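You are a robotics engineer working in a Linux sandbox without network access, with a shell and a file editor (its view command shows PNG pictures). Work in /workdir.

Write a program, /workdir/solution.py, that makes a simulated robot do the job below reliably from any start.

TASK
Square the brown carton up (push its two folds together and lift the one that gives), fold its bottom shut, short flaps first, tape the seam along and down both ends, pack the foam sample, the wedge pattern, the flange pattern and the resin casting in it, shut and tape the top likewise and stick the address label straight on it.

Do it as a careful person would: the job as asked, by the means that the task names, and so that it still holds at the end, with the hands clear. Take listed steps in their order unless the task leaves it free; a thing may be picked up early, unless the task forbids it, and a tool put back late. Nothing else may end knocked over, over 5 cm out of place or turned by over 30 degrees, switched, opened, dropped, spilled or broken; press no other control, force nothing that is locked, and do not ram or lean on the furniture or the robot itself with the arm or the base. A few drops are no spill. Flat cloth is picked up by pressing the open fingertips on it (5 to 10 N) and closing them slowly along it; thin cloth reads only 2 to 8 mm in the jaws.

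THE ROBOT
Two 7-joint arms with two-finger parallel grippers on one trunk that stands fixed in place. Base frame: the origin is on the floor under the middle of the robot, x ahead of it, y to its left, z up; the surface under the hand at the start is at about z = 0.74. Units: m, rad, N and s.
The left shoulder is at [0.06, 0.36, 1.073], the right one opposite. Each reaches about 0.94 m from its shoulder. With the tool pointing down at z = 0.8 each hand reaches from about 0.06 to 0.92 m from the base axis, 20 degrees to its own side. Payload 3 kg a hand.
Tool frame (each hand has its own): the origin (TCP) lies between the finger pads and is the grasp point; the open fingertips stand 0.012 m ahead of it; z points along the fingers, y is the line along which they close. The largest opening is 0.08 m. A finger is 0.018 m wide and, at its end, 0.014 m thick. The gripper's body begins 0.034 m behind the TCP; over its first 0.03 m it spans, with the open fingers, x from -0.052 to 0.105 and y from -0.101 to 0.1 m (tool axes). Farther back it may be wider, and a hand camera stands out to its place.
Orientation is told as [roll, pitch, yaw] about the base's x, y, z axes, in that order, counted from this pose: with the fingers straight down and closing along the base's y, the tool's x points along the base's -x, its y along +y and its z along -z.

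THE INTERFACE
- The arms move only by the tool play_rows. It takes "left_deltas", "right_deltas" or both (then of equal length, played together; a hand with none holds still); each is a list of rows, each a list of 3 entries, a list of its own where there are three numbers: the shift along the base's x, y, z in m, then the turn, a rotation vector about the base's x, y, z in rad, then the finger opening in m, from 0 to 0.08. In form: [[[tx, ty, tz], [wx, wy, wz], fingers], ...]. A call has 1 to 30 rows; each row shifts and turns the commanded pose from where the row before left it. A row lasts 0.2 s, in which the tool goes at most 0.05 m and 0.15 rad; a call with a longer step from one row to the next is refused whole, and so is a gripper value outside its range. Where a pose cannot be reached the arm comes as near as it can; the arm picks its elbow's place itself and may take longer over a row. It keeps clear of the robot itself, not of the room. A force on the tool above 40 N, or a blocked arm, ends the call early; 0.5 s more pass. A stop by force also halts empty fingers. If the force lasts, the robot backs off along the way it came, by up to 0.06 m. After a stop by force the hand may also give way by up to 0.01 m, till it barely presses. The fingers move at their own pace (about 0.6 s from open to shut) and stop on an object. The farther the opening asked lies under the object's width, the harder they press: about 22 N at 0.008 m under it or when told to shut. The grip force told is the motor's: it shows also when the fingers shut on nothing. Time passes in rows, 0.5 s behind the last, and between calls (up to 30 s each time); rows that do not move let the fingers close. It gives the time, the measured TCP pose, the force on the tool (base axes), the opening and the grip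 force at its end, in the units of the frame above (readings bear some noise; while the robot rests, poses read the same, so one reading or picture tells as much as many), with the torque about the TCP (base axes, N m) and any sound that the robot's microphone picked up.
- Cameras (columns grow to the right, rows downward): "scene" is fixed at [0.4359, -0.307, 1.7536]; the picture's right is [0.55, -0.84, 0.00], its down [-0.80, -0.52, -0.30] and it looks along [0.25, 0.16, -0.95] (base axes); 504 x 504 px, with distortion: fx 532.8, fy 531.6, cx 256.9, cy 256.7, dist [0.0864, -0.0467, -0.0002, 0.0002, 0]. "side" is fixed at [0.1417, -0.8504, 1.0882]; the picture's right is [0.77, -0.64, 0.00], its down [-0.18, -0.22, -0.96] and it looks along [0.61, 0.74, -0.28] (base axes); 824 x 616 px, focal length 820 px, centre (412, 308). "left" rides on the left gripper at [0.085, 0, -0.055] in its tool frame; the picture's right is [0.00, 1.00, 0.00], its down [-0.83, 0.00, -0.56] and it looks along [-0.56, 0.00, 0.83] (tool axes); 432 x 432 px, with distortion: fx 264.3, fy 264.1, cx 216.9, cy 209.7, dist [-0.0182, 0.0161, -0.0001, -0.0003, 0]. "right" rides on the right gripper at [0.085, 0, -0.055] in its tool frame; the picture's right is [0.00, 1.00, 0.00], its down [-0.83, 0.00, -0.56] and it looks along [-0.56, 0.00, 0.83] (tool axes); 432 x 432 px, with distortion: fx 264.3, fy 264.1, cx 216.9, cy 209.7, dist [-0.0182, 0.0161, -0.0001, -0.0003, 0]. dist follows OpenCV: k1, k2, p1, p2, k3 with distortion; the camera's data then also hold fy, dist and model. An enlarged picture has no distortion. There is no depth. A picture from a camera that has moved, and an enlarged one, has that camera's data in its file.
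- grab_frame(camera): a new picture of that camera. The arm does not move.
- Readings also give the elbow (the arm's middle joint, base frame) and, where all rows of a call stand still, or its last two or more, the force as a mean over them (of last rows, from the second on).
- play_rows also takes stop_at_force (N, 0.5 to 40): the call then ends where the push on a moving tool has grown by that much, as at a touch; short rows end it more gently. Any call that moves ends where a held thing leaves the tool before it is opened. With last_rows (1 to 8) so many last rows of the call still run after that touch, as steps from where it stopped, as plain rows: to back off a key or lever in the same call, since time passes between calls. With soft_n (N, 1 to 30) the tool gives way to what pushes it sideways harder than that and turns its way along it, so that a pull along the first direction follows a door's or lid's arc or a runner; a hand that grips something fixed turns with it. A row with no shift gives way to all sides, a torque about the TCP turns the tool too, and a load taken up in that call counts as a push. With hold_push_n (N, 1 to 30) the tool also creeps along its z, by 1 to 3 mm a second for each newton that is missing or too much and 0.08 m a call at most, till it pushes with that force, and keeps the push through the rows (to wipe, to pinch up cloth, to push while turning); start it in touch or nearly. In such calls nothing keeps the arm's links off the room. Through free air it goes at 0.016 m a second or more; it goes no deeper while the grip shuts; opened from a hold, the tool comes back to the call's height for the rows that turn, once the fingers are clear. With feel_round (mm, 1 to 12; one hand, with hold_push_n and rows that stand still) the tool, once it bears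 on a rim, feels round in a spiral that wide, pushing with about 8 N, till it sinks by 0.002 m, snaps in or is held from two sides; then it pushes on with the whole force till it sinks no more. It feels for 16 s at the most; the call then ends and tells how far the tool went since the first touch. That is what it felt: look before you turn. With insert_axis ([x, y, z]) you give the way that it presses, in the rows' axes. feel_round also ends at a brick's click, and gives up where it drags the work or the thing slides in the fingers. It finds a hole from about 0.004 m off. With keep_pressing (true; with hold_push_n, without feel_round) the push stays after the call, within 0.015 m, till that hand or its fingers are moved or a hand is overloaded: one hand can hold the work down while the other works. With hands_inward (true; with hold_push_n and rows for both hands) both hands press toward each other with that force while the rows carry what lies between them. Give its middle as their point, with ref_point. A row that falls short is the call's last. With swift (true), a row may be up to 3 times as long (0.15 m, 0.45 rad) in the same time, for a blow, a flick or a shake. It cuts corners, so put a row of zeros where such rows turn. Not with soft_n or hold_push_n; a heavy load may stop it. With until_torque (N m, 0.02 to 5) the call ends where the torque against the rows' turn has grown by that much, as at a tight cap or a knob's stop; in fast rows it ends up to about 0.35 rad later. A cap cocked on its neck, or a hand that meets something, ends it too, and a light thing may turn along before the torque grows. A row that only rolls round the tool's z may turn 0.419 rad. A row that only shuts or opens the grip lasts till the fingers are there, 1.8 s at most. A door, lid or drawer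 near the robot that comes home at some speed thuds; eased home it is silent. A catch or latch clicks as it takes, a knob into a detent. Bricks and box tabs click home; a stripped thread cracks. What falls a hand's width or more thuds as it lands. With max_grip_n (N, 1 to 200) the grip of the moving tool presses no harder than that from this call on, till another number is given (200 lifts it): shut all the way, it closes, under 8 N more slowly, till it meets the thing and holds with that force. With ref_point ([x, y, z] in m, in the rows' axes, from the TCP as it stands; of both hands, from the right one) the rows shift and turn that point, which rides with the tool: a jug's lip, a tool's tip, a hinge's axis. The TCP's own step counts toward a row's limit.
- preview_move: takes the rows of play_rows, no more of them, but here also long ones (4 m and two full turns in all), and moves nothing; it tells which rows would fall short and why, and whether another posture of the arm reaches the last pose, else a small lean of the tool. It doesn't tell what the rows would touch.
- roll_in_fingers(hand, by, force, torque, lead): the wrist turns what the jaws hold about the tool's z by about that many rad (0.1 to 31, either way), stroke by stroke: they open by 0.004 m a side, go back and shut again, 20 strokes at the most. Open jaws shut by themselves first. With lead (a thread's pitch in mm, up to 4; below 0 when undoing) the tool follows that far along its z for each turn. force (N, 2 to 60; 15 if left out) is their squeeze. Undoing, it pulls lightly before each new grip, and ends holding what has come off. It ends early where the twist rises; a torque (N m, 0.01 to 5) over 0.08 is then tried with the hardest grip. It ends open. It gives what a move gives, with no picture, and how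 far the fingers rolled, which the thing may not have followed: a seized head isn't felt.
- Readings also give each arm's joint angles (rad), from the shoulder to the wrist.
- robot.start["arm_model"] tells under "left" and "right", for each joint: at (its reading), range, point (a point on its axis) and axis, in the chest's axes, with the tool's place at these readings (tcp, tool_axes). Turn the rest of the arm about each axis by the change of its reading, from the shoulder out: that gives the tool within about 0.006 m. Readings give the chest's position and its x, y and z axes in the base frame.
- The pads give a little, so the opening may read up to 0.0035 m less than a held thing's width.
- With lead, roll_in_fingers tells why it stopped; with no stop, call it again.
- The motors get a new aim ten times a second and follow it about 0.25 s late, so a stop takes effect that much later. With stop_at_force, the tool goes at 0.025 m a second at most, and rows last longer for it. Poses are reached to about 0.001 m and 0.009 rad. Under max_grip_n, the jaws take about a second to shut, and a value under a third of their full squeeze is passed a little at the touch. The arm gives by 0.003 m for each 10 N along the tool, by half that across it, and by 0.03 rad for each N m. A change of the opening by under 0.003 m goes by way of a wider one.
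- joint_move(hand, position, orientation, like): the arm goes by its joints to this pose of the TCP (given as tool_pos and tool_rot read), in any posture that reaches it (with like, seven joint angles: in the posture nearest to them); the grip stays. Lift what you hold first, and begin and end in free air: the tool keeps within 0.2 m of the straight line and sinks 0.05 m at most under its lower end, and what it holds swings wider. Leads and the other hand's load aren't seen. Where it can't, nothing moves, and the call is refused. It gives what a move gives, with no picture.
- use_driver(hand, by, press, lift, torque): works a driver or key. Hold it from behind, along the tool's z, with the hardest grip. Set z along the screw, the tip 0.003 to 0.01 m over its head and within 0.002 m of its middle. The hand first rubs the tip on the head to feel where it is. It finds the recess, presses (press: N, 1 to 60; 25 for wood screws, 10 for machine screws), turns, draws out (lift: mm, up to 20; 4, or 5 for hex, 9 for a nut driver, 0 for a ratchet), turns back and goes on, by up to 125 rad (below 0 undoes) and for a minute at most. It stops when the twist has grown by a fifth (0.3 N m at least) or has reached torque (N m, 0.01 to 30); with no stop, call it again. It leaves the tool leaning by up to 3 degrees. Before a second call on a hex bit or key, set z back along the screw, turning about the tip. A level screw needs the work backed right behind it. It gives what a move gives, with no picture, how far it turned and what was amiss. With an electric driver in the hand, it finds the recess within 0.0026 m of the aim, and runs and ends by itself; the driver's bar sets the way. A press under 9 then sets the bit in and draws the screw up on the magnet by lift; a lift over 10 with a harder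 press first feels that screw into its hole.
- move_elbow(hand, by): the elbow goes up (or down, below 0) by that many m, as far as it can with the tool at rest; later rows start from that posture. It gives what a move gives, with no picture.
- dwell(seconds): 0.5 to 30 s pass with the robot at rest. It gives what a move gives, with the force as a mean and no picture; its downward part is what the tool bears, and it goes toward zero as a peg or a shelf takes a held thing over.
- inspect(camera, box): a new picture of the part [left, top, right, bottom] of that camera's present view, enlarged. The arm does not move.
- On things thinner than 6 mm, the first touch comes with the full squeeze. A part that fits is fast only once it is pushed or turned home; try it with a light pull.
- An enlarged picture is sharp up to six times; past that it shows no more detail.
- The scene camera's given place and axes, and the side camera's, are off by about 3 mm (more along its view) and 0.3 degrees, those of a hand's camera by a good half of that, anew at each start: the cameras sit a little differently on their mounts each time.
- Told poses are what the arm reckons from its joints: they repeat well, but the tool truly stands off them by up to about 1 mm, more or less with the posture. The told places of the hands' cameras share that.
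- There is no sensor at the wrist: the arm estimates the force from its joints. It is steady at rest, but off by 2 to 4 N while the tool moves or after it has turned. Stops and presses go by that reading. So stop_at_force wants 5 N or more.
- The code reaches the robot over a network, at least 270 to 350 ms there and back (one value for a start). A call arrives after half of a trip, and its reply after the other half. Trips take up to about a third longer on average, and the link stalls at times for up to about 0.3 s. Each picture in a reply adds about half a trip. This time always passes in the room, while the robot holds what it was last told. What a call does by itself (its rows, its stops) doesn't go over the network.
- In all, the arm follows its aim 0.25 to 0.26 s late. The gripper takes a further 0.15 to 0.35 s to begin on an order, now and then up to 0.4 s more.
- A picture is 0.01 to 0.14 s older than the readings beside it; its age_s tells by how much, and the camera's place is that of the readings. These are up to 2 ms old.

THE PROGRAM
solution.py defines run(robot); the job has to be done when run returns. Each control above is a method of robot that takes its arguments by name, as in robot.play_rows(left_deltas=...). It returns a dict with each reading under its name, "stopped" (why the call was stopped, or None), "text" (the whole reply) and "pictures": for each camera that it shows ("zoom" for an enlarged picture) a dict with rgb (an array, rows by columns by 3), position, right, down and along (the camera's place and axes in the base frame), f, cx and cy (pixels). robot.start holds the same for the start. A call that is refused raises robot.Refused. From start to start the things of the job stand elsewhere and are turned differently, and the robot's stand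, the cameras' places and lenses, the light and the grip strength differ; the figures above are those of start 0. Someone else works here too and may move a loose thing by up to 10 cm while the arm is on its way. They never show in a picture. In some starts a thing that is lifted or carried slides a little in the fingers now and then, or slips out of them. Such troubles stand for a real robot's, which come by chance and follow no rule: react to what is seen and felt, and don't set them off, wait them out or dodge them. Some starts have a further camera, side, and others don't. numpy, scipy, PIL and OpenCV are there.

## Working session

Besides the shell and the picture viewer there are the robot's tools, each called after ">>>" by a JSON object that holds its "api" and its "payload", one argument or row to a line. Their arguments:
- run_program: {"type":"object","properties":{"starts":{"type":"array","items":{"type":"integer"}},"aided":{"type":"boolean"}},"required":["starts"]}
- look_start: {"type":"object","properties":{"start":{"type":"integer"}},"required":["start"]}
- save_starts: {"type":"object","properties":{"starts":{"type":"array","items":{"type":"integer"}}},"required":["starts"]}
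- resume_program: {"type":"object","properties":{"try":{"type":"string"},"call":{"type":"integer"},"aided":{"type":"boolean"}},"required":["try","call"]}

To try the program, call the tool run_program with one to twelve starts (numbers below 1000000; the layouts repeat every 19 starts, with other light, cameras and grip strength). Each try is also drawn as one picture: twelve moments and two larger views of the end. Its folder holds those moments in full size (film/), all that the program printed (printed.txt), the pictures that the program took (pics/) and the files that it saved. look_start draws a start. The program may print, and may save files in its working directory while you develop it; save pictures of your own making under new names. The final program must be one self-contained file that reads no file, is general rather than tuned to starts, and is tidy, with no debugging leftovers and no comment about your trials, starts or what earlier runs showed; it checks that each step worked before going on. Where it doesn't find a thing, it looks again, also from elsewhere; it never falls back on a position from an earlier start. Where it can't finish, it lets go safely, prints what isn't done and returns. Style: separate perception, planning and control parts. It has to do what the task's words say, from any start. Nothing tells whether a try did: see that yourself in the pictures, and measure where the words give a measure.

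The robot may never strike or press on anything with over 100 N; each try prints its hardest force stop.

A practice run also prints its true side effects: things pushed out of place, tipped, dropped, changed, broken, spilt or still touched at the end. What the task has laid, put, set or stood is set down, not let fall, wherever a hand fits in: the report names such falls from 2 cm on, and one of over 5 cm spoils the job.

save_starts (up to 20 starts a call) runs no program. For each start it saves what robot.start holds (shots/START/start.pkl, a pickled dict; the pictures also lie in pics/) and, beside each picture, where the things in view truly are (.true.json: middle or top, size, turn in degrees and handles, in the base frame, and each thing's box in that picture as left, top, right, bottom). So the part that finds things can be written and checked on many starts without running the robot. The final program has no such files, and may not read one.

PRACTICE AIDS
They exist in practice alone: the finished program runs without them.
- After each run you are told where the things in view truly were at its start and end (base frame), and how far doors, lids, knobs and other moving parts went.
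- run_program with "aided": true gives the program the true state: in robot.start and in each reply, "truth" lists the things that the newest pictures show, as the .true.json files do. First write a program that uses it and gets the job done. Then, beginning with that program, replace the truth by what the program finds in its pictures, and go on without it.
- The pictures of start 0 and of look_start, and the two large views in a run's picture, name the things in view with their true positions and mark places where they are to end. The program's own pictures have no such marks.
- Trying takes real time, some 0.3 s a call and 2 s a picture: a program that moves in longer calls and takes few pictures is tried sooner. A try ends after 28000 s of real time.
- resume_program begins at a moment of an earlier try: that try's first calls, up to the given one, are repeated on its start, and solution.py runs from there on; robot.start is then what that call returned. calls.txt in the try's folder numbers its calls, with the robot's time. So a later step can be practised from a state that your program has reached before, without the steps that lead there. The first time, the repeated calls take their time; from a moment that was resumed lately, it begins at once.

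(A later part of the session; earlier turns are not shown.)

```bash
cd /workdir; ls dev runs | head -100
```

```text
dev:
base.py
e1.py
e10.py
e2.py
e3.py
e4.py
e5.py
e6.py
e7.py
e8.py
e9.py
lay.py
lib1.py
lib2.py
lib3.py
lib4.py
lib5.py
tools.py

runs:
002_start0
003_start0
004_start0
005_start3
005_start7
006_start0
006_start3
007_start0
007_start3
008_start0
008_start3
009_start3
009_start4
010_start0
010_start22
010_start3
011_start12
011_start22
011_start3
012_start22
012_start3
013_start3
014_start3
015_start3
016_start3
017_start3
018_start3
019_start3
020_start3
021_start3
022_start3
023_start3
024_start3
025_start3
026_start3
027_start3
028_start3
029_start3
030_start3
031_start3
032_start3
033_start3
034_start3
035_start3
036_start3
037_start3
038_start3
```

```bash
cd /workdir; cat dev/base.py
```

```text
import numpy as np, time, json
from scipy.spatial.transform import Rotation as Rot, Slerp
np.set_printoptions(precision=4,suppress=True,linewidth=160)
DOWN=np.diag([-1.,1,-1])
def V(*a): return np.array(a,float)
def unit(v): v=np.asarray(v,float); return v/np.linalg.norm(v)
def rv(v): return Rot.from_rotvec(v).as_matrix()
def rz(a): return rv([0,0,a])
def ry(a): return rv([0,a,0])
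def rx(a): return rv([a,0,0])
def logm(R): return Rot.from_matrix(R).as_rotvec()
rad=np.radians; deg=np.degrees
def frame(z,y=None,x=None):
    z=unit(z)
    if y is not None:
        y=unit(y-z*np.dot(y,z)); x=np.cross(y,z)
    else:
        x=unit(x-z*np.dot(x,z)); y=np.cross(z,x)
    return np.column_stack([x,y,z])
def split(h,R):
    q=Rot.from_matrix(R@DOWN).as_quat(); mid=rad(-65 if h=='left' else 50)
    y=(2*np.arctan2(q[2],q[3])-mid+np.pi)%(2*np.pi)-np.pi+mid
    return y,logm(rz(-y)@R@DOWN)
def log_(*a):
    with open('log.txt','a') as f: f.write(' '.join(str(x) for x in a)+'\n')
class Abort(Exception): pass
class Bot:
    showq=False
    def __init__(s,robot):
        s.robot=robot; s.r=robot.start; s.cmd={}; s.grip={}; s.truth={}
        for h in('left','right'):
            s.sync(h); w=s.r[h+'_gripper_width']; s.grip[h]=0.0 if s.r[h+'_grip_force']>3 else min(0.08,max(0,w))
        s.take(s.r)
    def take(s,r):
        if 'left_tool_pos' in r: s.r=r
        for t in r.get('truth',[]) or []: s.truth[t['name']]=t
        s.last=r
        return r
    def pose(s,h):
        return np.array(s.r[h+'_tool_pos']), Rot.from_euler('xyz',s.r[h+'_tool_rot']).as_matrix()@DOWN
    def force(s,h): return np.array(s.r[h+'_ft_force'])
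    def sync(s,h): s.cmd[h]=s.pose(h)
    def rows(s,h,way,step,turn):
        p,R=s.cmd[h]; g=s.grip[h]; out=[]
        for w in way:
            p2=p if w[0] is None else np.array(w[0],float); R2=R if len(w)<2 or w[1] is None else w[1]
            if len(w)>2 and w[2] is not None: g=w[2]
            dv=logm(R2@R.T); n=max(1,int(np.ceil(max(np.linalg.norm(p2-p)/step,np.linalg.norm(dv)/turn)-1e-6)))
            if len(w)>3: n=max(n,w[3])
            if np.linalg.norm(dv)>1.2:
                (y1,s1),(y2,s2)=split(h,R),split(h,R2); n=max(n,int(np.ceil((abs(y2-y1)+np.linalg.norm(s2-s1)*0.7)/turn)))
                Rs=[rz(y1+(y2-y1)*k)@rv(s1+(s2-s1)*k)@DOWN for k in np.linspace(0,1,n+1)]
                out+=[[((p2-p)/n).tolist(),logm(B@A.T).tolist(),float(g)] for A,B in zip(Rs,Rs[1:])]; p,R=p2,R2; continue
            out+=[[((p2-p)/n).tolist(),(dv/n).tolist(),float(g)]]*n; p,R=p2,R2
        return out,(p,R),g
    def go(s,left=None,right=None,step=0.04,turn=0.14,log='',soft=False,**kw):
        rows={};end={}
        for h,w in(('left',left),('right',right)):
            if w is not None: rows[h],end[h],s.grip[h]=s.rows(h,w,step,turn)
        n=max(map(len,rows.values()))
        for h in rows: rows[h]=rows[h]+[[[0,0,0],[0,0,0],s.grip[h]]]*(n-len(rows[h]))
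        for i in range(0,n,30):
            r=s.take(s.robot.play_rows(**{h+'_deltas':rows[h][i:i+30] for h in rows},**kw))
            short='approached as far' in r['text'] or 'short by' in r['text']
            if r['stopped'] or short: break
        s.short=short
        for h in rows:
            s.cmd[h]=end[h]; p,R=s.pose(h); e=p-end[h][0]; ea=np.linalg.norm(logm(R@end[h][1].T))
            f=lambda v,k=1,d=0:','.join(f'{x*k:.{d}f}' for x in v)
            log_(f"[{r['time']:.0f}] {log} {h[0]} p{f(p,1000)} e{f(e,1000,1)} a{ea*1000:.0f} F{f(s.force(h))} M{f(r[h+'_moment'],1,1)} w{r[h+'_gripper_width']*1000:.1f}", ('q'+f(r[h+'_joint angles'],1,1) if s.showq else ''),'STOP '+r['stopped'][:70] if r['stopped'] else '')
            if r['stopped'] or short or kw.get('hold_push_n') or kw.get('soft_n'): s.sync(h)
        for l in r['text'].split('\n'):
            if not l.startswith(('time','left_','right_','chest','left joints','right joints','stopped','stops so')): log_('   >',l)
        if (short or r['stopped']) and not soft and not kw.get('stop_at_force'): s.state('abort'); raise Abort()
        return r
    def go2(s,way,step=0.04,turn=0.14,**kw):
        """way: list of (left,right) waypoints, played in step with each other"""
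        L=[];R=[];cur=dict(s.cmd)
        for w in way:
            n=w[2] if len(w)>2 else 1; full=[]
            for h,x in zip(('left','right'),w):
                x=tuple(x or ())+(None,)*3; p=cur[h][0] if x[0] is None else x[0]; Rm=cur[h][1] if x[1] is None else x[1]
                n=max(n,int(np.ceil(max(np.linalg.norm(p-cur[h][0])/step,np.linalg.norm(logm(Rm@cur[h][1].T))/turn)-1e-6)))
                n=max(n,int(np.ceil(1.3*np.linalg.norm(logm(Rm@cur[h][1].T))/turn)) if np.linalg.norm(logm(Rm@cur[h][1].T))>1.2 else 0)
                cur[h]=(p,Rm); full.append((p,Rm,x[2]))
            L.append(full[0]+(n,)); R.append(full[1]+(n,))
        return s.go(left=L,right=R,step=step,turn=turn,**kw)
    def mv(s,h,p=None,R=None,g=None,n=1,**kw): return s.go(**{h:[(p,R,g,n)]},**kw)
    def pic(s,cam): return s.take(s.robot.grab_frame(camera=cam))['pictures'][cam]
    def zoom(s,cam,box): return s.take(s.robot.inspect(camera=cam,box=[int(b) for b in box]))['pictures']['zoom']
    def state(s,tag=''):
        o=[];fl={}
        for t in s.last.get('truth',[]):
            n=t['name'].replace('brown carton','C')
            if 'now' in t: fl[''.join(w[0] for w in n.split()[1:3])]=f"{t['now']:.1f}".replace('.0','')
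            elif n in('C','red tape gun') or 'tape' in n or (n=='address label' and 'L' in tag): o.append(f"{n[-3:]}:{t['centre']} y{t['yaw']:.0f} t{t['tilt']}")
        log_('   T',tag,' '.join(o),' '.join(f'{k}={fl[k]}' for k in sorted(fl,key=lambda k:k[::-1])))
CAMP=V(0.085,0,-0.055); CAMZ=unit(V(-0.56,0,0.83))
def look_pose(target,az,el,dist):
    """tool pose whose camera looks at target along azimuth az, elevation el (down)"""
    d=V(np.cos(az)*np.cos(el),np.sin(az)*np.cos(el),-np.sin(el))
    tilt=np.arcsin(0.5593)
    R=rz(az)@ry(-(np.pi/2-el-tilt))@DOWN
    return np.array(target)-d*dist-R@CAMP,R
def project(c,P):
    d=np.atleast_2d(P)-c['position']; x=d@c['right']/(d@c['along']); y=d@c['down']/(d@c['along'])
    if 'dist' in c:
        k1,k2,p1,p2,k3=c['dist']; r2=x*x+y*y; f=1+k1*r2+k2*r2*r2+k3*r2**3
        x,y=x*f+2*p1*x*y+p2*(r2+2*x*x), y*f+p1*(r2+2*y*y)+2*p2*x*y
    return np.stack([c['cx']+c['f']*x,c['cy']+c.get('fy',c['f'])*y],-1)
def rays(c,uv):
    uv=np.atleast_2d(uv).astype(float); xd=(uv[:,0]-c['cx'])/c['f']; yd=(uv[:,1]-c['cy'])/c.get('fy',c['f']); x,y=xd,yd
    if 'dist' in c:
        k1,k2,p1,p2,k3=c['dist']
        for _ in range(8):
            r2=x*x+y*y; f=1+k1*r2+k2*r2*r2+k3*r2**3
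            x,y=(xd-2*p1*x*y-p2*(r2+2*x*x))/f,(yd-p1*(r2+2*y*y)-2*p2*x*y)/f
    return np.outer(x,c['right'])+np.outer(y,c['down'])+np.array(c['along'])
def on_z(c,uv,z):
    d=rays(c,uv); return np.array(c['position'])+d*((z-c['position'][2])/d[:,2])[:,None]
def _rod(a,t):
    K=np.array([[0,-a[2],a[1]],[a[2],0,-a[0]],[-a[1],a[0],0]]); return np.eye(3)+np.sin(t)*K+(1-np.cos(t))*K@K
class Kin:
    def __init__(s,m):
        s.at=np.array(m['at']); s.lo,s.hi=np.array(m['range']).T; s.pt=np.array(m['point'])+[0,0,1.0731]
        s.ax=np.array([unit(a) for a in m['axis']]); s.tcp=np.array(m['tcp'])+[0,0,1.0731]; s.R0=np.array(m['tool_axes']).T
    def fk(s,q):
        R=np.eye(3); t=np.zeros(3); P=[];A=[]
        for i in range(7):
            P.append(R@s.pt[i]+t); A.append(R@s.ax[i]); Ri=_rod(s.ax[i],q[i]-s.at[i])
            t=t+R@(s.pt[i]-Ri@s.pt[i]); R=R@Ri
        return R@s.tcp+t,R@s.R0,np.array(P),np.array(A)
    def ik(s,p,R,q,it=60,pull=0.05):
        q=np.array(q,float); mid=(s.lo+s.hi)/2; half=(s.hi-s.lo)/2
        for k in range(it):
            p0,R0,P,A=s.fk(q); e=np.r_[p-p0,0.3*logm(R@R0.T)]
            if np.linalg.norm(e)<2e-4 and k>2: break
            J=np.vstack([np.cross(A,p0-P).T,0.3*A.T]); x=(q-mid)/half
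            Wi=np.ones(7)
            for _ in range(3):
                Jp=(J*Wi).T@np.linalg.inv((J*Wi)@J.T+4e-4*np.eye(6)); dq=Jp@e-(np.eye(7)-Jp@J)@(Wi*pull*x**5)
                bad=((q+dq>s.hi)|(q+dq<s.lo))&(Wi>0)
                if not bad.any(): break
                Wi[bad]=0
            q=np.clip(q+dq*min(1,0.25/np.abs(dq).max()),s.lo,s.hi)
        p0,R0,P,A=s.fk(q)
        return q,np.linalg.norm(p-p0),np.linalg.norm(logm(R@R0.T))
    def path(s,q,way,n=12):
        p,R=s.fk(q)[:2]; out=[]
        for p2,R2 in way:
            dv=logm(R2@R.T); worst=0
            for k in range(1,n+1):
                q,e,a=s.ik(p+(p2-p)*k/n,rv(dv*k/n)@R,q,it=20); worst=max(worst,e+0.3*a)
            out.append((q,worst)); p,R=p2,R2
        return out
def zoom_at(b,cam,P,half):
    c=b.robot.start['pictures'].get(cam) if cam in('side','scene') else None
    if c is None: c=CAMS[cam]
    u,v=project(c,P)[0]; d=(P-c['position'])@c['along']; r=half*c['f']/d; h,w=c['rgb'].shape[:2]
    r=min(r,w/2); rv_=r*h/w; u=np.clip(u,r,w-r); v=np.clip(v,rv_,h-rv_)
    return b.zoom(cam,[u-r,v-rv_,u+r,v+rv_])
CAMS={}

Z=V(0,0,1)
import os
def start_no():
    import re
    m=re.search(r'start(\d+)',os.getcwd()); return int(m.group(1)) if m else -1
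def box_frame(b):
    """true centre and axes (a, w, up) of the squared carton"""
    T=b.truth; F=V(*T['brown carton']['centre']); I=V(*T['brown carton inside']['top'])
    ax=[t['axis'] for t in b.last['truth'] if t['name'].endswith('wall')] or [T['brown carton left wall']['axis']]
    up=-unit(V(*ax[0])); y=rad(T['brown carton']['yaw']); a=V(np.cos(y),np.sin(y),0); a=unit(a-up*(a@up)); w=np.cross(a,up)
    if w@(I-F)<0: a,w=-a,-w
    th=rad(T['brown carton left wall']['now'])
    return F+w*(0.00175+0.08*np.sin(th))+a*0.08*np.cos(th),a,w,up

def run(robot):
    t0=time.time(); b=Bot(robot)
    try: main(b,start_no())
    except Abort: pass
    log_('wall',time.time()-t0)
def side(b,P,half=0.25):
    if 'side' not in b.robot.start['pictures'] and 'side' not in CAMS:
        try: CAMS['side']=b.pic('side')
        except b.robot.Refused: return
    zoom_at(b,'side',P,half)
```

```bash
cd /workdir; cat dev/lib1.py dev/lib2.py
```

```text
TIP=V(-0.009,0,0.012)
def move_item(b,name,to):
    t=b.truth[name]; p=V(*t['centre']); y=(t['yaw']+90)%180-90 if 'flange' not in name else -30
    if y>45: y-=180
    R=rz(rad(y))@DOWN; p[2]=0.758; q=V(*to,0.759)
    b.go(left=[(p+Z*0.09,R,0.078),(p+Z*0.03,),(p,None,None,3),(p,None,0.0,1)])
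    b.go(left=[(p,None,None,2),(p+Z*0.08,),(q+Z*0.08,),(q+Z*0.02,),(q,None,None,3),(q,None,0.078,4),(q+Z*0.08,)])
def square(b,over=132,wait=0,dzr=0,dzl=0):
    C=b.truth['brown carton']; c=V(*C['centre'][:2],0.74); y=rad(C['yaw']); a=V(np.cos(y),np.sin(y),0); bb=np.cross(Z,a)
    def L(tl,sq):
        R=frame(-Z*np.cos(rad(tl))+a*np.sin(rad(tl)),x=-a)
        return c+a*(sq-0.11)+Z*(0.001+dzl+0.018*np.sin(rad(tl)))-R@TIP,R
    RR=frame(-Z*np.cos(rad(15))-a*np.sin(rad(15)),x=-bb); g=0.018
    def Rr(th,sq,dn=0):
        return c+a*(0.11+0.16*np.cos(rad(th))-sq)+Z*(0.0045+dzr+0.16*np.sin(rad(th))-dn)-RR@V(0,-g/2,0.012),RR
    pL,RL=L(5,-0.008); pR=Rr(2,-0.008)[0]
    b.go2([((pL+Z*0.1,RL,0.05),(pR+Z*0.1,RR,g)),((pL+Z*0.02,),(pR+Z*0.02,)),((pL,),(pR,),3)])
    b.go2([(L(5,0),Rr(2,0),2),(L(5,0.009),Rr(2,0.009),3)])
    sq=lambda t:np.interp(t,[10,30,70,90],[0.009,0.004,0.001,0.0])
    dn=lambda t:np.interp(t,[30,60,80,105,130],[0,0.002,0.004,0.004,0.002])
    sl=lambda t:np.interp(t,[10,30,50,70,90],[0.009,0.004,0.002,-0.002,-0.016])
    b.go2([(L(np.interp(t,[25,55],[5,25]),sl(t)),Rr(t,sq(t),dn(t))) for t in [3,4,6,8,11,14,17,20]+list(range(25,91,5))]); b.state('90')
    b.go(left=[(b.cmd['left'][0]-a*0.03+Z*0.01,),(b.cmd['left'][0]-a*0.12+Z*0.12,)]); b.state('left gone')
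    if b.truth['brown carton left wall']['now']<75: raise Abort()
    b.go(right=[Rr(t,0,dn(t)) for t in np.linspace(94,over,9)]); b.state(str(over))
    if wait: b.robot.dwell(seconds=wait)
    b.go(right=[Rr(t,0,dn(t)*(t>75)) for t in np.linspace(over,68,13)]+[(Rr(64,0)[0]+Z*0.008+a*0.004,None,None,3),(Rr(64,0)[0]+Z*0.03+a*0.03,None,None,3)]); b.state('free')
    if b.truth['brown carton left wall']['now']<50: raise Abort()
def drag(b,to,yaw):
    for k in range(4):
        C=b.truth['brown carton']; y=rad(C['yaw']); a=V(np.cos(y),np.sin(y),0); p=V(*C['centre'][:2],0.7525+0.012)+a*0.08
        dy=(yaw-y+np.pi)%(2*np.pi)-np.pi; q=V(*to,p[2])+V(np.cos(yaw),np.sin(yaw),0)*0.08
        if abs(dy)<0.04 and np.linalg.norm(q-p)<0.01: break
        dy=np.clip(dy,-0.3,0.3); R=rz((y+np.pi)%np.pi-np.pi/2)@DOWN; p=p+a*0.03; q=q+V(np.cos(yaw),np.sin(yaw),0)*0.03
        b.go(right=[(p+Z*0.06,R,0.08),(p+Z*0.004,None,None,3),(p-Z*0.002,None,None,3),(q-Z*0.002,rz(dy)@R,None,int(max(abs(dy)/0.08,np.linalg.norm(q-p)/0.012))+1),(None,None,None,1),(q+Z*0.04,)]); b.state('dragged')
def clamp_pose(c,a,s,roll,gap,be=50):
    R=rv(-a*roll)@frame(-Z*np.cos(rad(be))+s*a*np.sin(rad(be)),x=-s*a)
    return c-s*a*(0.1135+gap)-R@TIP,R
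def quarter(b,c,a,hx,hz,to=None,off=(0,0),r0=-45):
    """c centre; hx,hz half sizes along b and z now; pitch away from the robot"""
    bb=np.cross(Z,a); o=bb*off[0]+Z*off[1]; to=c if to is None else to
    P=lambda p,r,gap,g=None:[clamp_pose(p,a,s,rad(r),gap)+(g,) for s in(1,-1)]
    b.go2([P(c+o+Z*0.1,r0,0.06,0.05),P(c+o,r0,0.05),P(c+o,r0,0.025)+[2],P(c+o,r0,-0.004)+[7]],log='clamp'); b.state('clamped')
    way=[P(c+o+Z*0.015,r0,-0.004)+[2]]
    for k in np.linspace(0,1,13)[1:]:
        ph=k*np.pi/2; m=c*(1-k)+to*k; m[2]=0.74+hx*np.sin(ph)+hz*np.cos(ph)+0.015
        e=m+rv(-a*ph)@o; way.append(P(e,r0+90*k,-0.004))
    b.go2(way,log='turned'); b.state('turned')
    e=e-Z*0.0155
    b.go2([P(e,r0+90,-0.004)+[3]],log='down'); b.state('down')
    b.go2([P(e,r0+90,0.006)+[3],P(e+Z*0.02,r0+90,0.04)],log='free'); b.state('free')
def touch(R,g,hinge,inward,phi,r,press=0.0,along=0.0):
    """tool place at which the fingertips just touch the outside of a flap folded by phi"""
    phi=rad(phi); d=Z*np.cos(phi)+inward*np.sin(phi); m=-inward*np.cos(phi)+Z*np.sin(phi)
    C=np.array([[x,y,0] for x in(-0.009,0.009) for y in(-g/2-0.014,g/2+0.014)])@R.T
    return hinge+d*r+m*(0.0035-press-(C@m).min())-R@V(0,0,0.012)+np.cross(Z,inward)*along
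def stand(b):
    c,a,w,up=box_frame(b); a=a*np.sign(-a[1]); a=unit(a*V(1,1,0)); return c,a,np.cross(Z,a)
def tilted(inw,be): return frame(-Z*np.cos(rad(be))+inw*np.sin(rad(be)),x=-inw)
def short_flaps(b,c,a,w,over=130,back=60,dw=0.03):
    H={s:c-s*a*0.11+Z*0.044-w*dw for s in(1,-1)}
    def S(phi,press=0.0025,up=0):
        be=rad(np.interp(phi,[90,130],[40,30])); r=np.interp(phi,[60,90,130],[0.052,0.045,0.036]); o=[]
        for s in(1,-1):
            R=frame(-Z*np.cos(be)+s*a*np.sin(be),x=-w); o.append((touch(R,0.0,H[s],s*a,phi,r,press)+Z*up,R,0.0))
        return o
    b.go2([S(0,-0.06,0.02),S(0,-0.006)]+[S(p) for p in range(0,91,9)]); b.state('90')
    b.go2([S(p) for p in np.linspace(97,over,6)]); b.state(str(over))
    b.go2([S(p,0) for p in np.linspace(over-10,back,7)]+[S(20,0,0.02),S(0,-0.03,0.08)]); b.state('free')
def stretch(h,p,R):
    S=V(0.06,0.36 if h=='left' else -0.36,1.073); z=R[:,2]; d=p-0.21*z-S; return np.linalg.norm(d-0.088*unit(d-z*(d@z)))
def long_flaps(b,c,a,w,n0=0,f0=0):
    pA=c+w*0.045+Z*(0.044+0.0035+0.012-0.013)
    for k in np.arange(0,0.3,0.03):
        RA=frame(-Z+a*k,x=w)
        if stretch('left',pA+Z*0.115,RA)<0.705: break
    def N(phi,press=0.002,up=0):
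        R=tilted(w,58); return touch(R,0.04,c-w*0.08+Z*0.048,w,phi,np.interp(phi,[0,50,90],[0.062,0.052,0.044]),press)+Z*up,R,0.04
    def F(phi,press=0.002,up=0):
        k=np.interp(phi,[f0,80],[lean,0.0]); R=frame(-Z+a*0.05+w*k,x=w)
        if rad(phi)<np.arctan(k):
            d=Z*np.cos(rad(phi))-w*np.sin(rad(phi)); return c+w*(0.0835-press)+Z*(0.048+up)+d*0.08+R[:,2]*0.02-R@V(-0.009,0,0.012),R,0.0
        return touch(R,0.0,c+w*0.08+Z*0.048,-w,phi,np.interp(phi,[0,50,90],[0.06,0.051,0.044]),press)+Z*up,R,0.0
    for lean in np.arange(0,0.8,0.03):
        if stretch('left',*F(f0,-0.012,0.04)[:2])<0.708: break
    log_('lean',k,lean)
    b.go(left=[(pA+Z*0.14-a*0.05,RA,0.08),(pA+Z*0.11,),(pA+Z*0.05,None,None,3),(pA,None,None,5)],right=[(N(n0,-0.06,0.04)[0]+a*0.12,N(0)[1],0.04),N(n0,-0.04),N(n0,-0.006)]); b.state('held')
    b.go(right=[N(p) for p in list(range(n0,46,5))+list(range(52,91,7))]+[N(90,0.004)]); b.state('90')
    RB=tilted(w,58); pB=c-w*0.0835+Z*0.03-RB@TIP
    b.go(left=[(pA+Z*0.05,None,None,3),(pA+Z*0.115,),F(f0,-0.012,0.04),F(f0,-0.012),F(f0,-0.004)])
    b.go(right=[N(p,0) for p in(88,76,64,52,40)]+[N(30,-0.015),(pB-w*0.015+Z*0.03,RB,0.05),(pB-w*0.01,),(pB,None,None,3)]); b.state('braced')
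    b.go(left=[F(p) for p in list(range(f0,46,5))+list(range(52,91,7))]+[F(90,0.003)]); b.state('shut')
    b.go(left=[F(p,0) for p in(88,76,64,52,40)]+[F(35,-0.015,0.06)],right=[(None,None,None,5),(pB-w*0.04,),(pB-w*0.04+a*0.15+Z*0.1,)]); b.state('free')
def shift(b,c,a,to,yaw,roll=20,dz=0.01):
    a2=V(np.cos(yaw),np.sin(yaw),0); c=c+Z*dz; to=V(*to,c[2])
    P=lambda p,a,gap,g=None:[clamp_pose(p,a,s,rad(roll),gap)+(g,) for s in(1,-1)]
    b.go2([P(c,a,0.025,0.05),P(c,a,-0.004)+[7],P(c+Z*0.008,a,-0.004)+[2]]+[P((c*(1-k)+to*k)+Z*0.008,unit(a*(1-k)+a2*k),-0.004) for k in np.linspace(0,1,6)[1:]]+[P(to,a2,-0.004)+[3]],log='shift')
    b.go2([P(to,a2,0.006)+[3],P(to+Z*0.02,a2,0.04)]); b.state('free')
```

```bash
cd /workdir; cat dev/lib3.py dev/lib4.py dev/lib5.py dev/e10.py
```

```text
def gun_pose(roller,t,tilt,ug=0.058,slip=0):
    fwd=np.cross(t,Z); al=rad(40-tilt)
    u=-Z*np.cos(al)+fwd*np.sin(al); v=np.cross(-t,u)
    R=np.column_stack([-u,v,t])@ry(slip); return roller-u*(0.2355-ug)+v*0.034,R
def slip_of(b):
    G=b.truth['red tape gun']; R=b.pose('right')[1]; d=R.T@(V(*G['centre'])-V(*G['handles'][0]))
    s=np.arctan2(d[2],-d[0]); log_('slip',round(deg(s),1),d,R.T@(V(*G['handles'][0])-b.pose('right')[0])); return s
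def take_gun(b,to,t):
    G=b.truth['red tape gun']; y=rad(G['yaw']); u=V(np.cos(y),np.sin(y),0); log_(G)
    H=V(*G['handles'][0])+u*0.058; R=rz(y)@DOWN
    b.go(right=[(H+Z*0.2,R,0.045),(H+Z*0.03,R),(H,R,None,3),(H,R,0.0,4)])
    way=gun_way(H,to,t); b.go(right=[(H+Z*0.03,None,None,4)]+way[:1],log='lift'); b.go(right=way[1:],log='up')
def gun_way(H,to,t):
    M=V(0.58,-0.47,0.99); t=rz(rad(-14))@t; p,R=gun_pose(to,t,53); e=180+deg(np.arctan2(t[1],t[0]))
    return [(M,rz(rad(87))@DOWN,None,14)]+[(M*(1-s)+p*s,rz(rad(100+(e-100)*s*s))@ry(rad(90*s))@rz(rad(-13))@DOWN) for s in np.linspace(0,1,10)[1:]]
def hold_flaps(b,c,a,w,at=-0.08,be=50,press=0.006):
    R=tilted(a,be); p=c+a*at+Z*0.0515-R@V(0.009,0,0.012)
    b.go(left=[(p+Z*0.1-a*0.03,R,0.06),(p+Z*0.05,),(p,None,None,8),(p-Z*press,None,None,3)]); b.state('held')
def put_gun(b,H,y,to,t,sl=0):
    R=rz(y)@DOWN@ry(sl); way=gun_way(H,to,t)
    b.go(right=way[::-1][:-1]+[way[0][:3]],log='flat')
    b.go(right=[(H+Z*0.04,R,None,14),(H+Z*0.012,None,None,3),(H+Z*0.001,None,None,3),(None,None,0.045,4),(H+Z*0.12,)],log='laid')
def turn(b,c,a,h0,h1,to,off,r0,dr):
    """h0: centre height over the table now, h1: after; off: grip (w,z) from centre"""
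    w=np.cross(Z,a); o=w*off[0]+Z*off[1]
    P=lambda p,r,gap,g=None:[clamp_pose(p,a,s,rad(r),gap)+(g,) for s in(1,-1)]
    b.go2([P(c+o+Z*0.1,r0,0.06,0.05),P(c+o,r0,0.05),P(c+o,r0,0.025)+[2],P(c+o,r0,-0.004)+[7]],log='clamp')
    way=[P(c+o+Z*0.015,r0,-0.004)+[2]]
    for k in np.linspace(0,1,13)[1:]:
        ph=k*np.pi/2; m=c*(1-k)+to*k; m[2]=0.74+h1*np.sin(ph)+h0*np.cos(ph)+0.015
        e=m+rv(-a*rad(dr)*k)@o; way.append(P(e,r0+dr*k,-0.004))
    b.go2(way,log='turned'); b.state('turned')
    e=e-Z*0.0155
    b.go2([P(e,r0+dr,-0.004)+[3],P(e,r0+dr,-0.004)+[2],P(e,r0+dr,0.006)+[3],P(e+Z*0.02,r0+dr,0.04)],log='free'); b.state('free')
def flare(b,c,a,w,top=68):
    def P(s,psi,gap=0.0,up=0):
        out=s*w; psi=rad(psi); d=Z*np.cos(psi)+out*np.sin(psi); H=c+out*0.08+Z*0.048
        if s>0:
            R=frame(-Z+a*0.15+w*(0.05+0.38*psi),x=w); return H+d*0.057-out*gap+Z*up-R@V(0.009,0,0.012),R,0.03
        be=rad(42); z=-Z*np.cos(be)+w*np.sin(be); R=rz(rad(24))@frame(z,x=out)
        corner=H+d*0.08+z*0.02 if psi<be else H+d*0.06
        return corner-out*gap+Z*up-R@V(0.009,0.014,0.012),R,0.0
    S=lambda *k:[P(1,*k),P(-1,*k)]
    b.go2([[(P(1,0,0.01,0.08)[0]-a*0.05,)+P(1,0)[1:],(P(-1,0,0,0.08)[0]-w*0.05+a*0.1,)+P(-1,0)[1:]]])
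    b.go2([S(0,0.008,0.04),S(0,0.008),S(0,0.002)]+[S(p) for p in np.linspace(6,top,11)],log='flare'); b.state('flared')
    b.go2([S(p) for p in np.linspace(top-10,15,5)]+[S(15,0,0.06)]); b.state('free')
    b.go(right=[(b.cmd['right'][0]+a*0.3-w*0.03+Z*0.05,)])
def grasp(b,name,xdir,phi,off=0,depth=0.013,g=0.07):
    for k in range(2):
        t=b.truth[name]; y=rad(t['yaw']); e=V(np.cos(y),np.sin(y),0) if 'flange' not in name else xdir
        e=e*np.sign(e@xdir); R=frame(-Z*np.cos(rad(phi))+e*np.sin(rad(phi)),x=e)
        h=2*(t['centre'][2]-0.74); p=V(*t['centre'][:2],0.74+h-depth+0.012)+e*off
        b.go(left=[(p+Z*0.2,R,g)]*(1-k)+[(p+Z*0.06,R)]); b.pic('left')
    b.go(left=[(p+Z*0.03,),(p,None,None,3),(p,None,0.0,4)],log=name)
    b.go(left=[(p+Z*0.03,None,None,3),(p+Z*0.22,)]); return p[2]-0.74,R
def inbox(c,a,w,th,ph,z,clear=0.004,da=None):
    R=rv(w*rad(-th))@rv(a*rad(ph))@frame(-Z,x=w); t=rad(abs(th))
    if da is None: da=np.sign(th)*(0.11-0.1*np.cos(t)+0.034*np.sin(t)-clear)
    p=c+a*da-w*np.interp(ph,[5,12],[0.02,0.011]); return V(p[0],p[1],z),R
def pack(b,name,th,ph,half,push=None):
    b.pic('scene'); c,a,w=stand(b)
    hz,_=grasp(b,name,w,ph); g=b.r['left_gripper_width']
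    z=0.748+hz*np.cos(rad(th))+half*abs(np.sin(rad(th)))+0.002; I=lambda *k,**kw:inbox(c,a,w,*k,**kw)
    b.go(left=[I(0,ph,1.0),I(0,ph,0.90)]); b.go(left=[I(0,ph,z+0.05),I(th,ph,z+0.036),I(th,ph,z+0.02)],step=0.012,turn=0.08); b.state()
    b.go(left=[I(th,ph,z)],stop_at_force=7); log_(z)
    b.go(left=[(None,None,g+0.012,4),I(th,ph,0.812)+(None,3)])
    if push:
        t0,p0=push; s=-np.sign(t0)
        b.go(left=[I(t0,p0,0.806)+(0.0,4),I(t0,p0,0.798)],turn=0.1); b.go(left=[I(t0,p0,0.778)],stop_at_force=7)
        b.go(left=[I(0,5,0.778,da=s*0.005)+(None,3)]+[(None,None,x,2) for x in(0.02,0.04,0.06,0.08)]+[(None,None,0.05,2)],turn=0.08,log='pushed'); ph=5
    b.go(left=[I(0,ph,0.83)+(None,4),I(0,ph,0.98)]); b.state()
    b.pic('left'); c,a,w=stand(b); t=b.truth[name]; d=V(*t['centre'])-c; log_(name,round(d@a,3),round(d@w,3),t['centre'][2],t['yaw'],t['tilt'])
def tape(b,c,a,w,last=-32):
    top=c[2]+0.0515; E=c+a*0.1135; E[2]=top; F=E-a*0.227
    take_gun(b,E+a*0.07+Z*0.0,w); b.pic('scene'); sl=slip_of(b)
    G=lambda P,t:gun_pose(P,w,t,0.059,sl)
    hold_flaps(b,c,a,w,-0.09,50,0.005)
    b.go(right=[G(E+a*0.03-Z*0.05,42),G(E+a*0.012-Z*0.05,42)+(None,3),G(E-Z*0.05,42)+(None,4),(None,None,None,2)],log='wall')
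    b.go(right=[G(E+Z*0.002,42)+(None,8),G(E-a*0.003+Z*0.0105,40)+(None,2),G(E-a*0.015+Z*0.0105,35)+(None,2),G(E-a*0.03+Z*0.007,25)+(None,3),G(E-a*0.06+Z*0.007,22)+(None,3)],log='on top'); b.state()
    p=b.cmd['left'][0]; b.go(left=[(p+Z*0.03-a*0.02,None,None,2),(V(0.6,0.28,1.1),)])
    b.go(right=[G(F+Z*0.007,22)+(None,14)]+[G(F+0.009*(Z*np.cos(t)-a*np.sin(t)),22-47*t/(np.pi/2))+(None,2) for t in rad(V(15,30,45,60,75,90))]+[G(F-a*0.014-Z*0.008,last)+(None,3)],log='corner'); b.state()
    R=frame(-Z,x=w); p=c-a*0.02+w*0.05; p[2]=top+0.012
    way=[(V(0.66,0.2,1.12),R,0.0),(V(0.66,0.0,1.08),),(p+Z*0.13,),(p+Z*0.02,),(p,None,None,3),(p-Z*0.005,None,None,3)]
    b.go(left=way[:2]); b.go(left=way[2:]); b.state('held')
    b.go(right=[G(F-a*0.007-Z*0.008,last)+(None,3),G(F-a*0.007-Z*0.058,last)+(None,8),(None,None,None,2)],log='down'); b.state('down')
    b.go(right=[G(F-a*0.012-Z*0.058,last)+(None,2)])
    b.go(left=[(p+Z*0.02,None,None,2)]+way[:3][::-1])
    b.go(right=[G(F-a*0.012-Z*0.058,t) for t in range(last+6,21,6)]); b.state('cut')
    b.go(right=[G(F-a*0.04-Z*0.05,18)+(None,3),G(F-a*0.05+Z*0.04,30)+(None,4),G(F+a*0.05+Z*0.07,40)+(None,4)]); b.state('away')
    return E
def home(b,h,p=None,yaw=0):
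    p=(V(0.52,0.22,1.05) if h=='left' else V(0.52,-0.48,1.05)) if p is None else p
    like=[0.3,0.0,0.0,2.1,0,1.0,0.3+rad(yaw)] if h=='left' else [-0.3,0.0,0.0,2.1,0,1.0,-0.3+rad(yaw)]
    r=b.take(b.robot.joint_move(hand=h,position=p.tolist(),orientation=[0,0,float(rad(yaw))],like=like)); b.sync(h); log_('home',h,r['time'],r[h+'_joint angles'],r['stopped'])
def main(b,n):
    b.pic('scene'); c,a,w=stand(b); last=-36
    top=c[2]+0.0515; E=c+a*0.1135; E[2]=top; F=E-a*0.227; sl=slip_of(b); log_(b.r['right_grip_force'])
    G=lambda P,t:gun_pose(P,w,t,0.0575,sl)
    def rep(tag):
        log_('     ',tag,'Fa %.1f Fz %.1f Mw %.2f'%(b.force('right')@a,b.force('right')[2],V(*b.r['right_moment'])@w))
    def st(P,t,tag):
        r=b.take(b.robot.play_rows(right_deltas=b.rows('right',[G(P,t)+(None,2),(None,None,None,4)],0.04,0.14)[0])); b.cmd['right']=G(P,t)
        p,R=b.pose('right'); roller=p+R@np.linalg.inv(G(P,t)[1])@(P-G(P,t)[0])
        log_(tag,'Fa %.1f Fz %.1f Mw %.2f w%.1f roller a %.1f z %.1f'%(b.force('right')@a,b.force('right')[2],V(*r['right_moment'])@w,r['right_gripper_width']*1e3,(roller-E)@a*1e3,(roller-E)[2]*1e3),[l for l in r['text'].split('\n') if 'heard' in l],b.truth['brown carton']['centre'])
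    b.go(right=[G(E+a*0.03-Z*0.055,42)])
    for k,d in enumerate((20,14,11,8,5,2,-1,-4,-8)): st(E+a*d/1000-Z*(0.058-0.001*k),42,d)
    side(b,E-Z*0.02,0.1)
    for z in(35,20,8): st(E-a*0.004-Z*z/1000,42,z)
    st(E+a*0.004-Z*0.002,42,'edge')
    b.go(right=[G(E+a*0.004+Z*0.005,42)+(None,2),G(E-a*0.003+Z*0.0105,40)+(None,2),G(E-a*0.015+Z*0.0105,35)+(None,2),G(E-a*0.03+Z*0.007,25)+(None,3),G(E-a*0.06+Z*0.007,22)+(None,3)],log='on top'); b.state()
    p=b.cmd['left'][0]; b.go(left=[(p+Z*0.03-a*0.02,None,None,2),(V(0.6,0.28,1.1),)])
    b.go(right=[G(F+Z*0.007,22)+(None,14)]+[G(F+0.009*(Z*np.cos(t)-a*np.sin(t)),22-47*t/(np.pi/2))+(None,2) for t in rad(V(15,30,45,60,75,90))]+[G(F-a*0.016-Z*0.008,last)+(None,3)],log='corner'); b.state()
    R=frame(-Z,x=w); p=c-a*0.02+w*0.05; p[2]=top+0.012
    way=[(V(0.66,0.2,1.12),R,0.0),(V(0.66,0.0,1.08),),(p+Z*0.13,),(p+Z*0.02,),(p,None,None,3),(p-Z*0.007,None,None,3)]
    b.go(left=way[:2]); b.go(left=way[2:]); b.state('held')
    for k,d in enumerate((16,12,9,6,3,0)): st(F-a*d/1000-Z*(0.008+0.001*k),last,d)
    for z in(25,40,55): st(F-Z*z/1000,last,z)
    st(F-a*0.010-Z*0.056,last,'ease')
    b.go(left=[(p+Z*0.02,None,None,2)]+way[:3][::-1])
    for t in range(-20,21,8): st(F-a*0.012-Z*0.057,t,t)
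    b.go(right=[G(F-a*0.04-Z*0.05,18)+(None,3),G(F-a*0.05+Z*0.04,30)+(None,4),G(F+a*0.15+Z*0.09,40)+(None,4)]); b.state('away')
    p,R=look_pose(F-Z*0.03,rad(-120),rad(30),0.3); b.mv('left',p,R,soft=True); b.pic('left'); side(b,E-Z*0.02,0.1)
```

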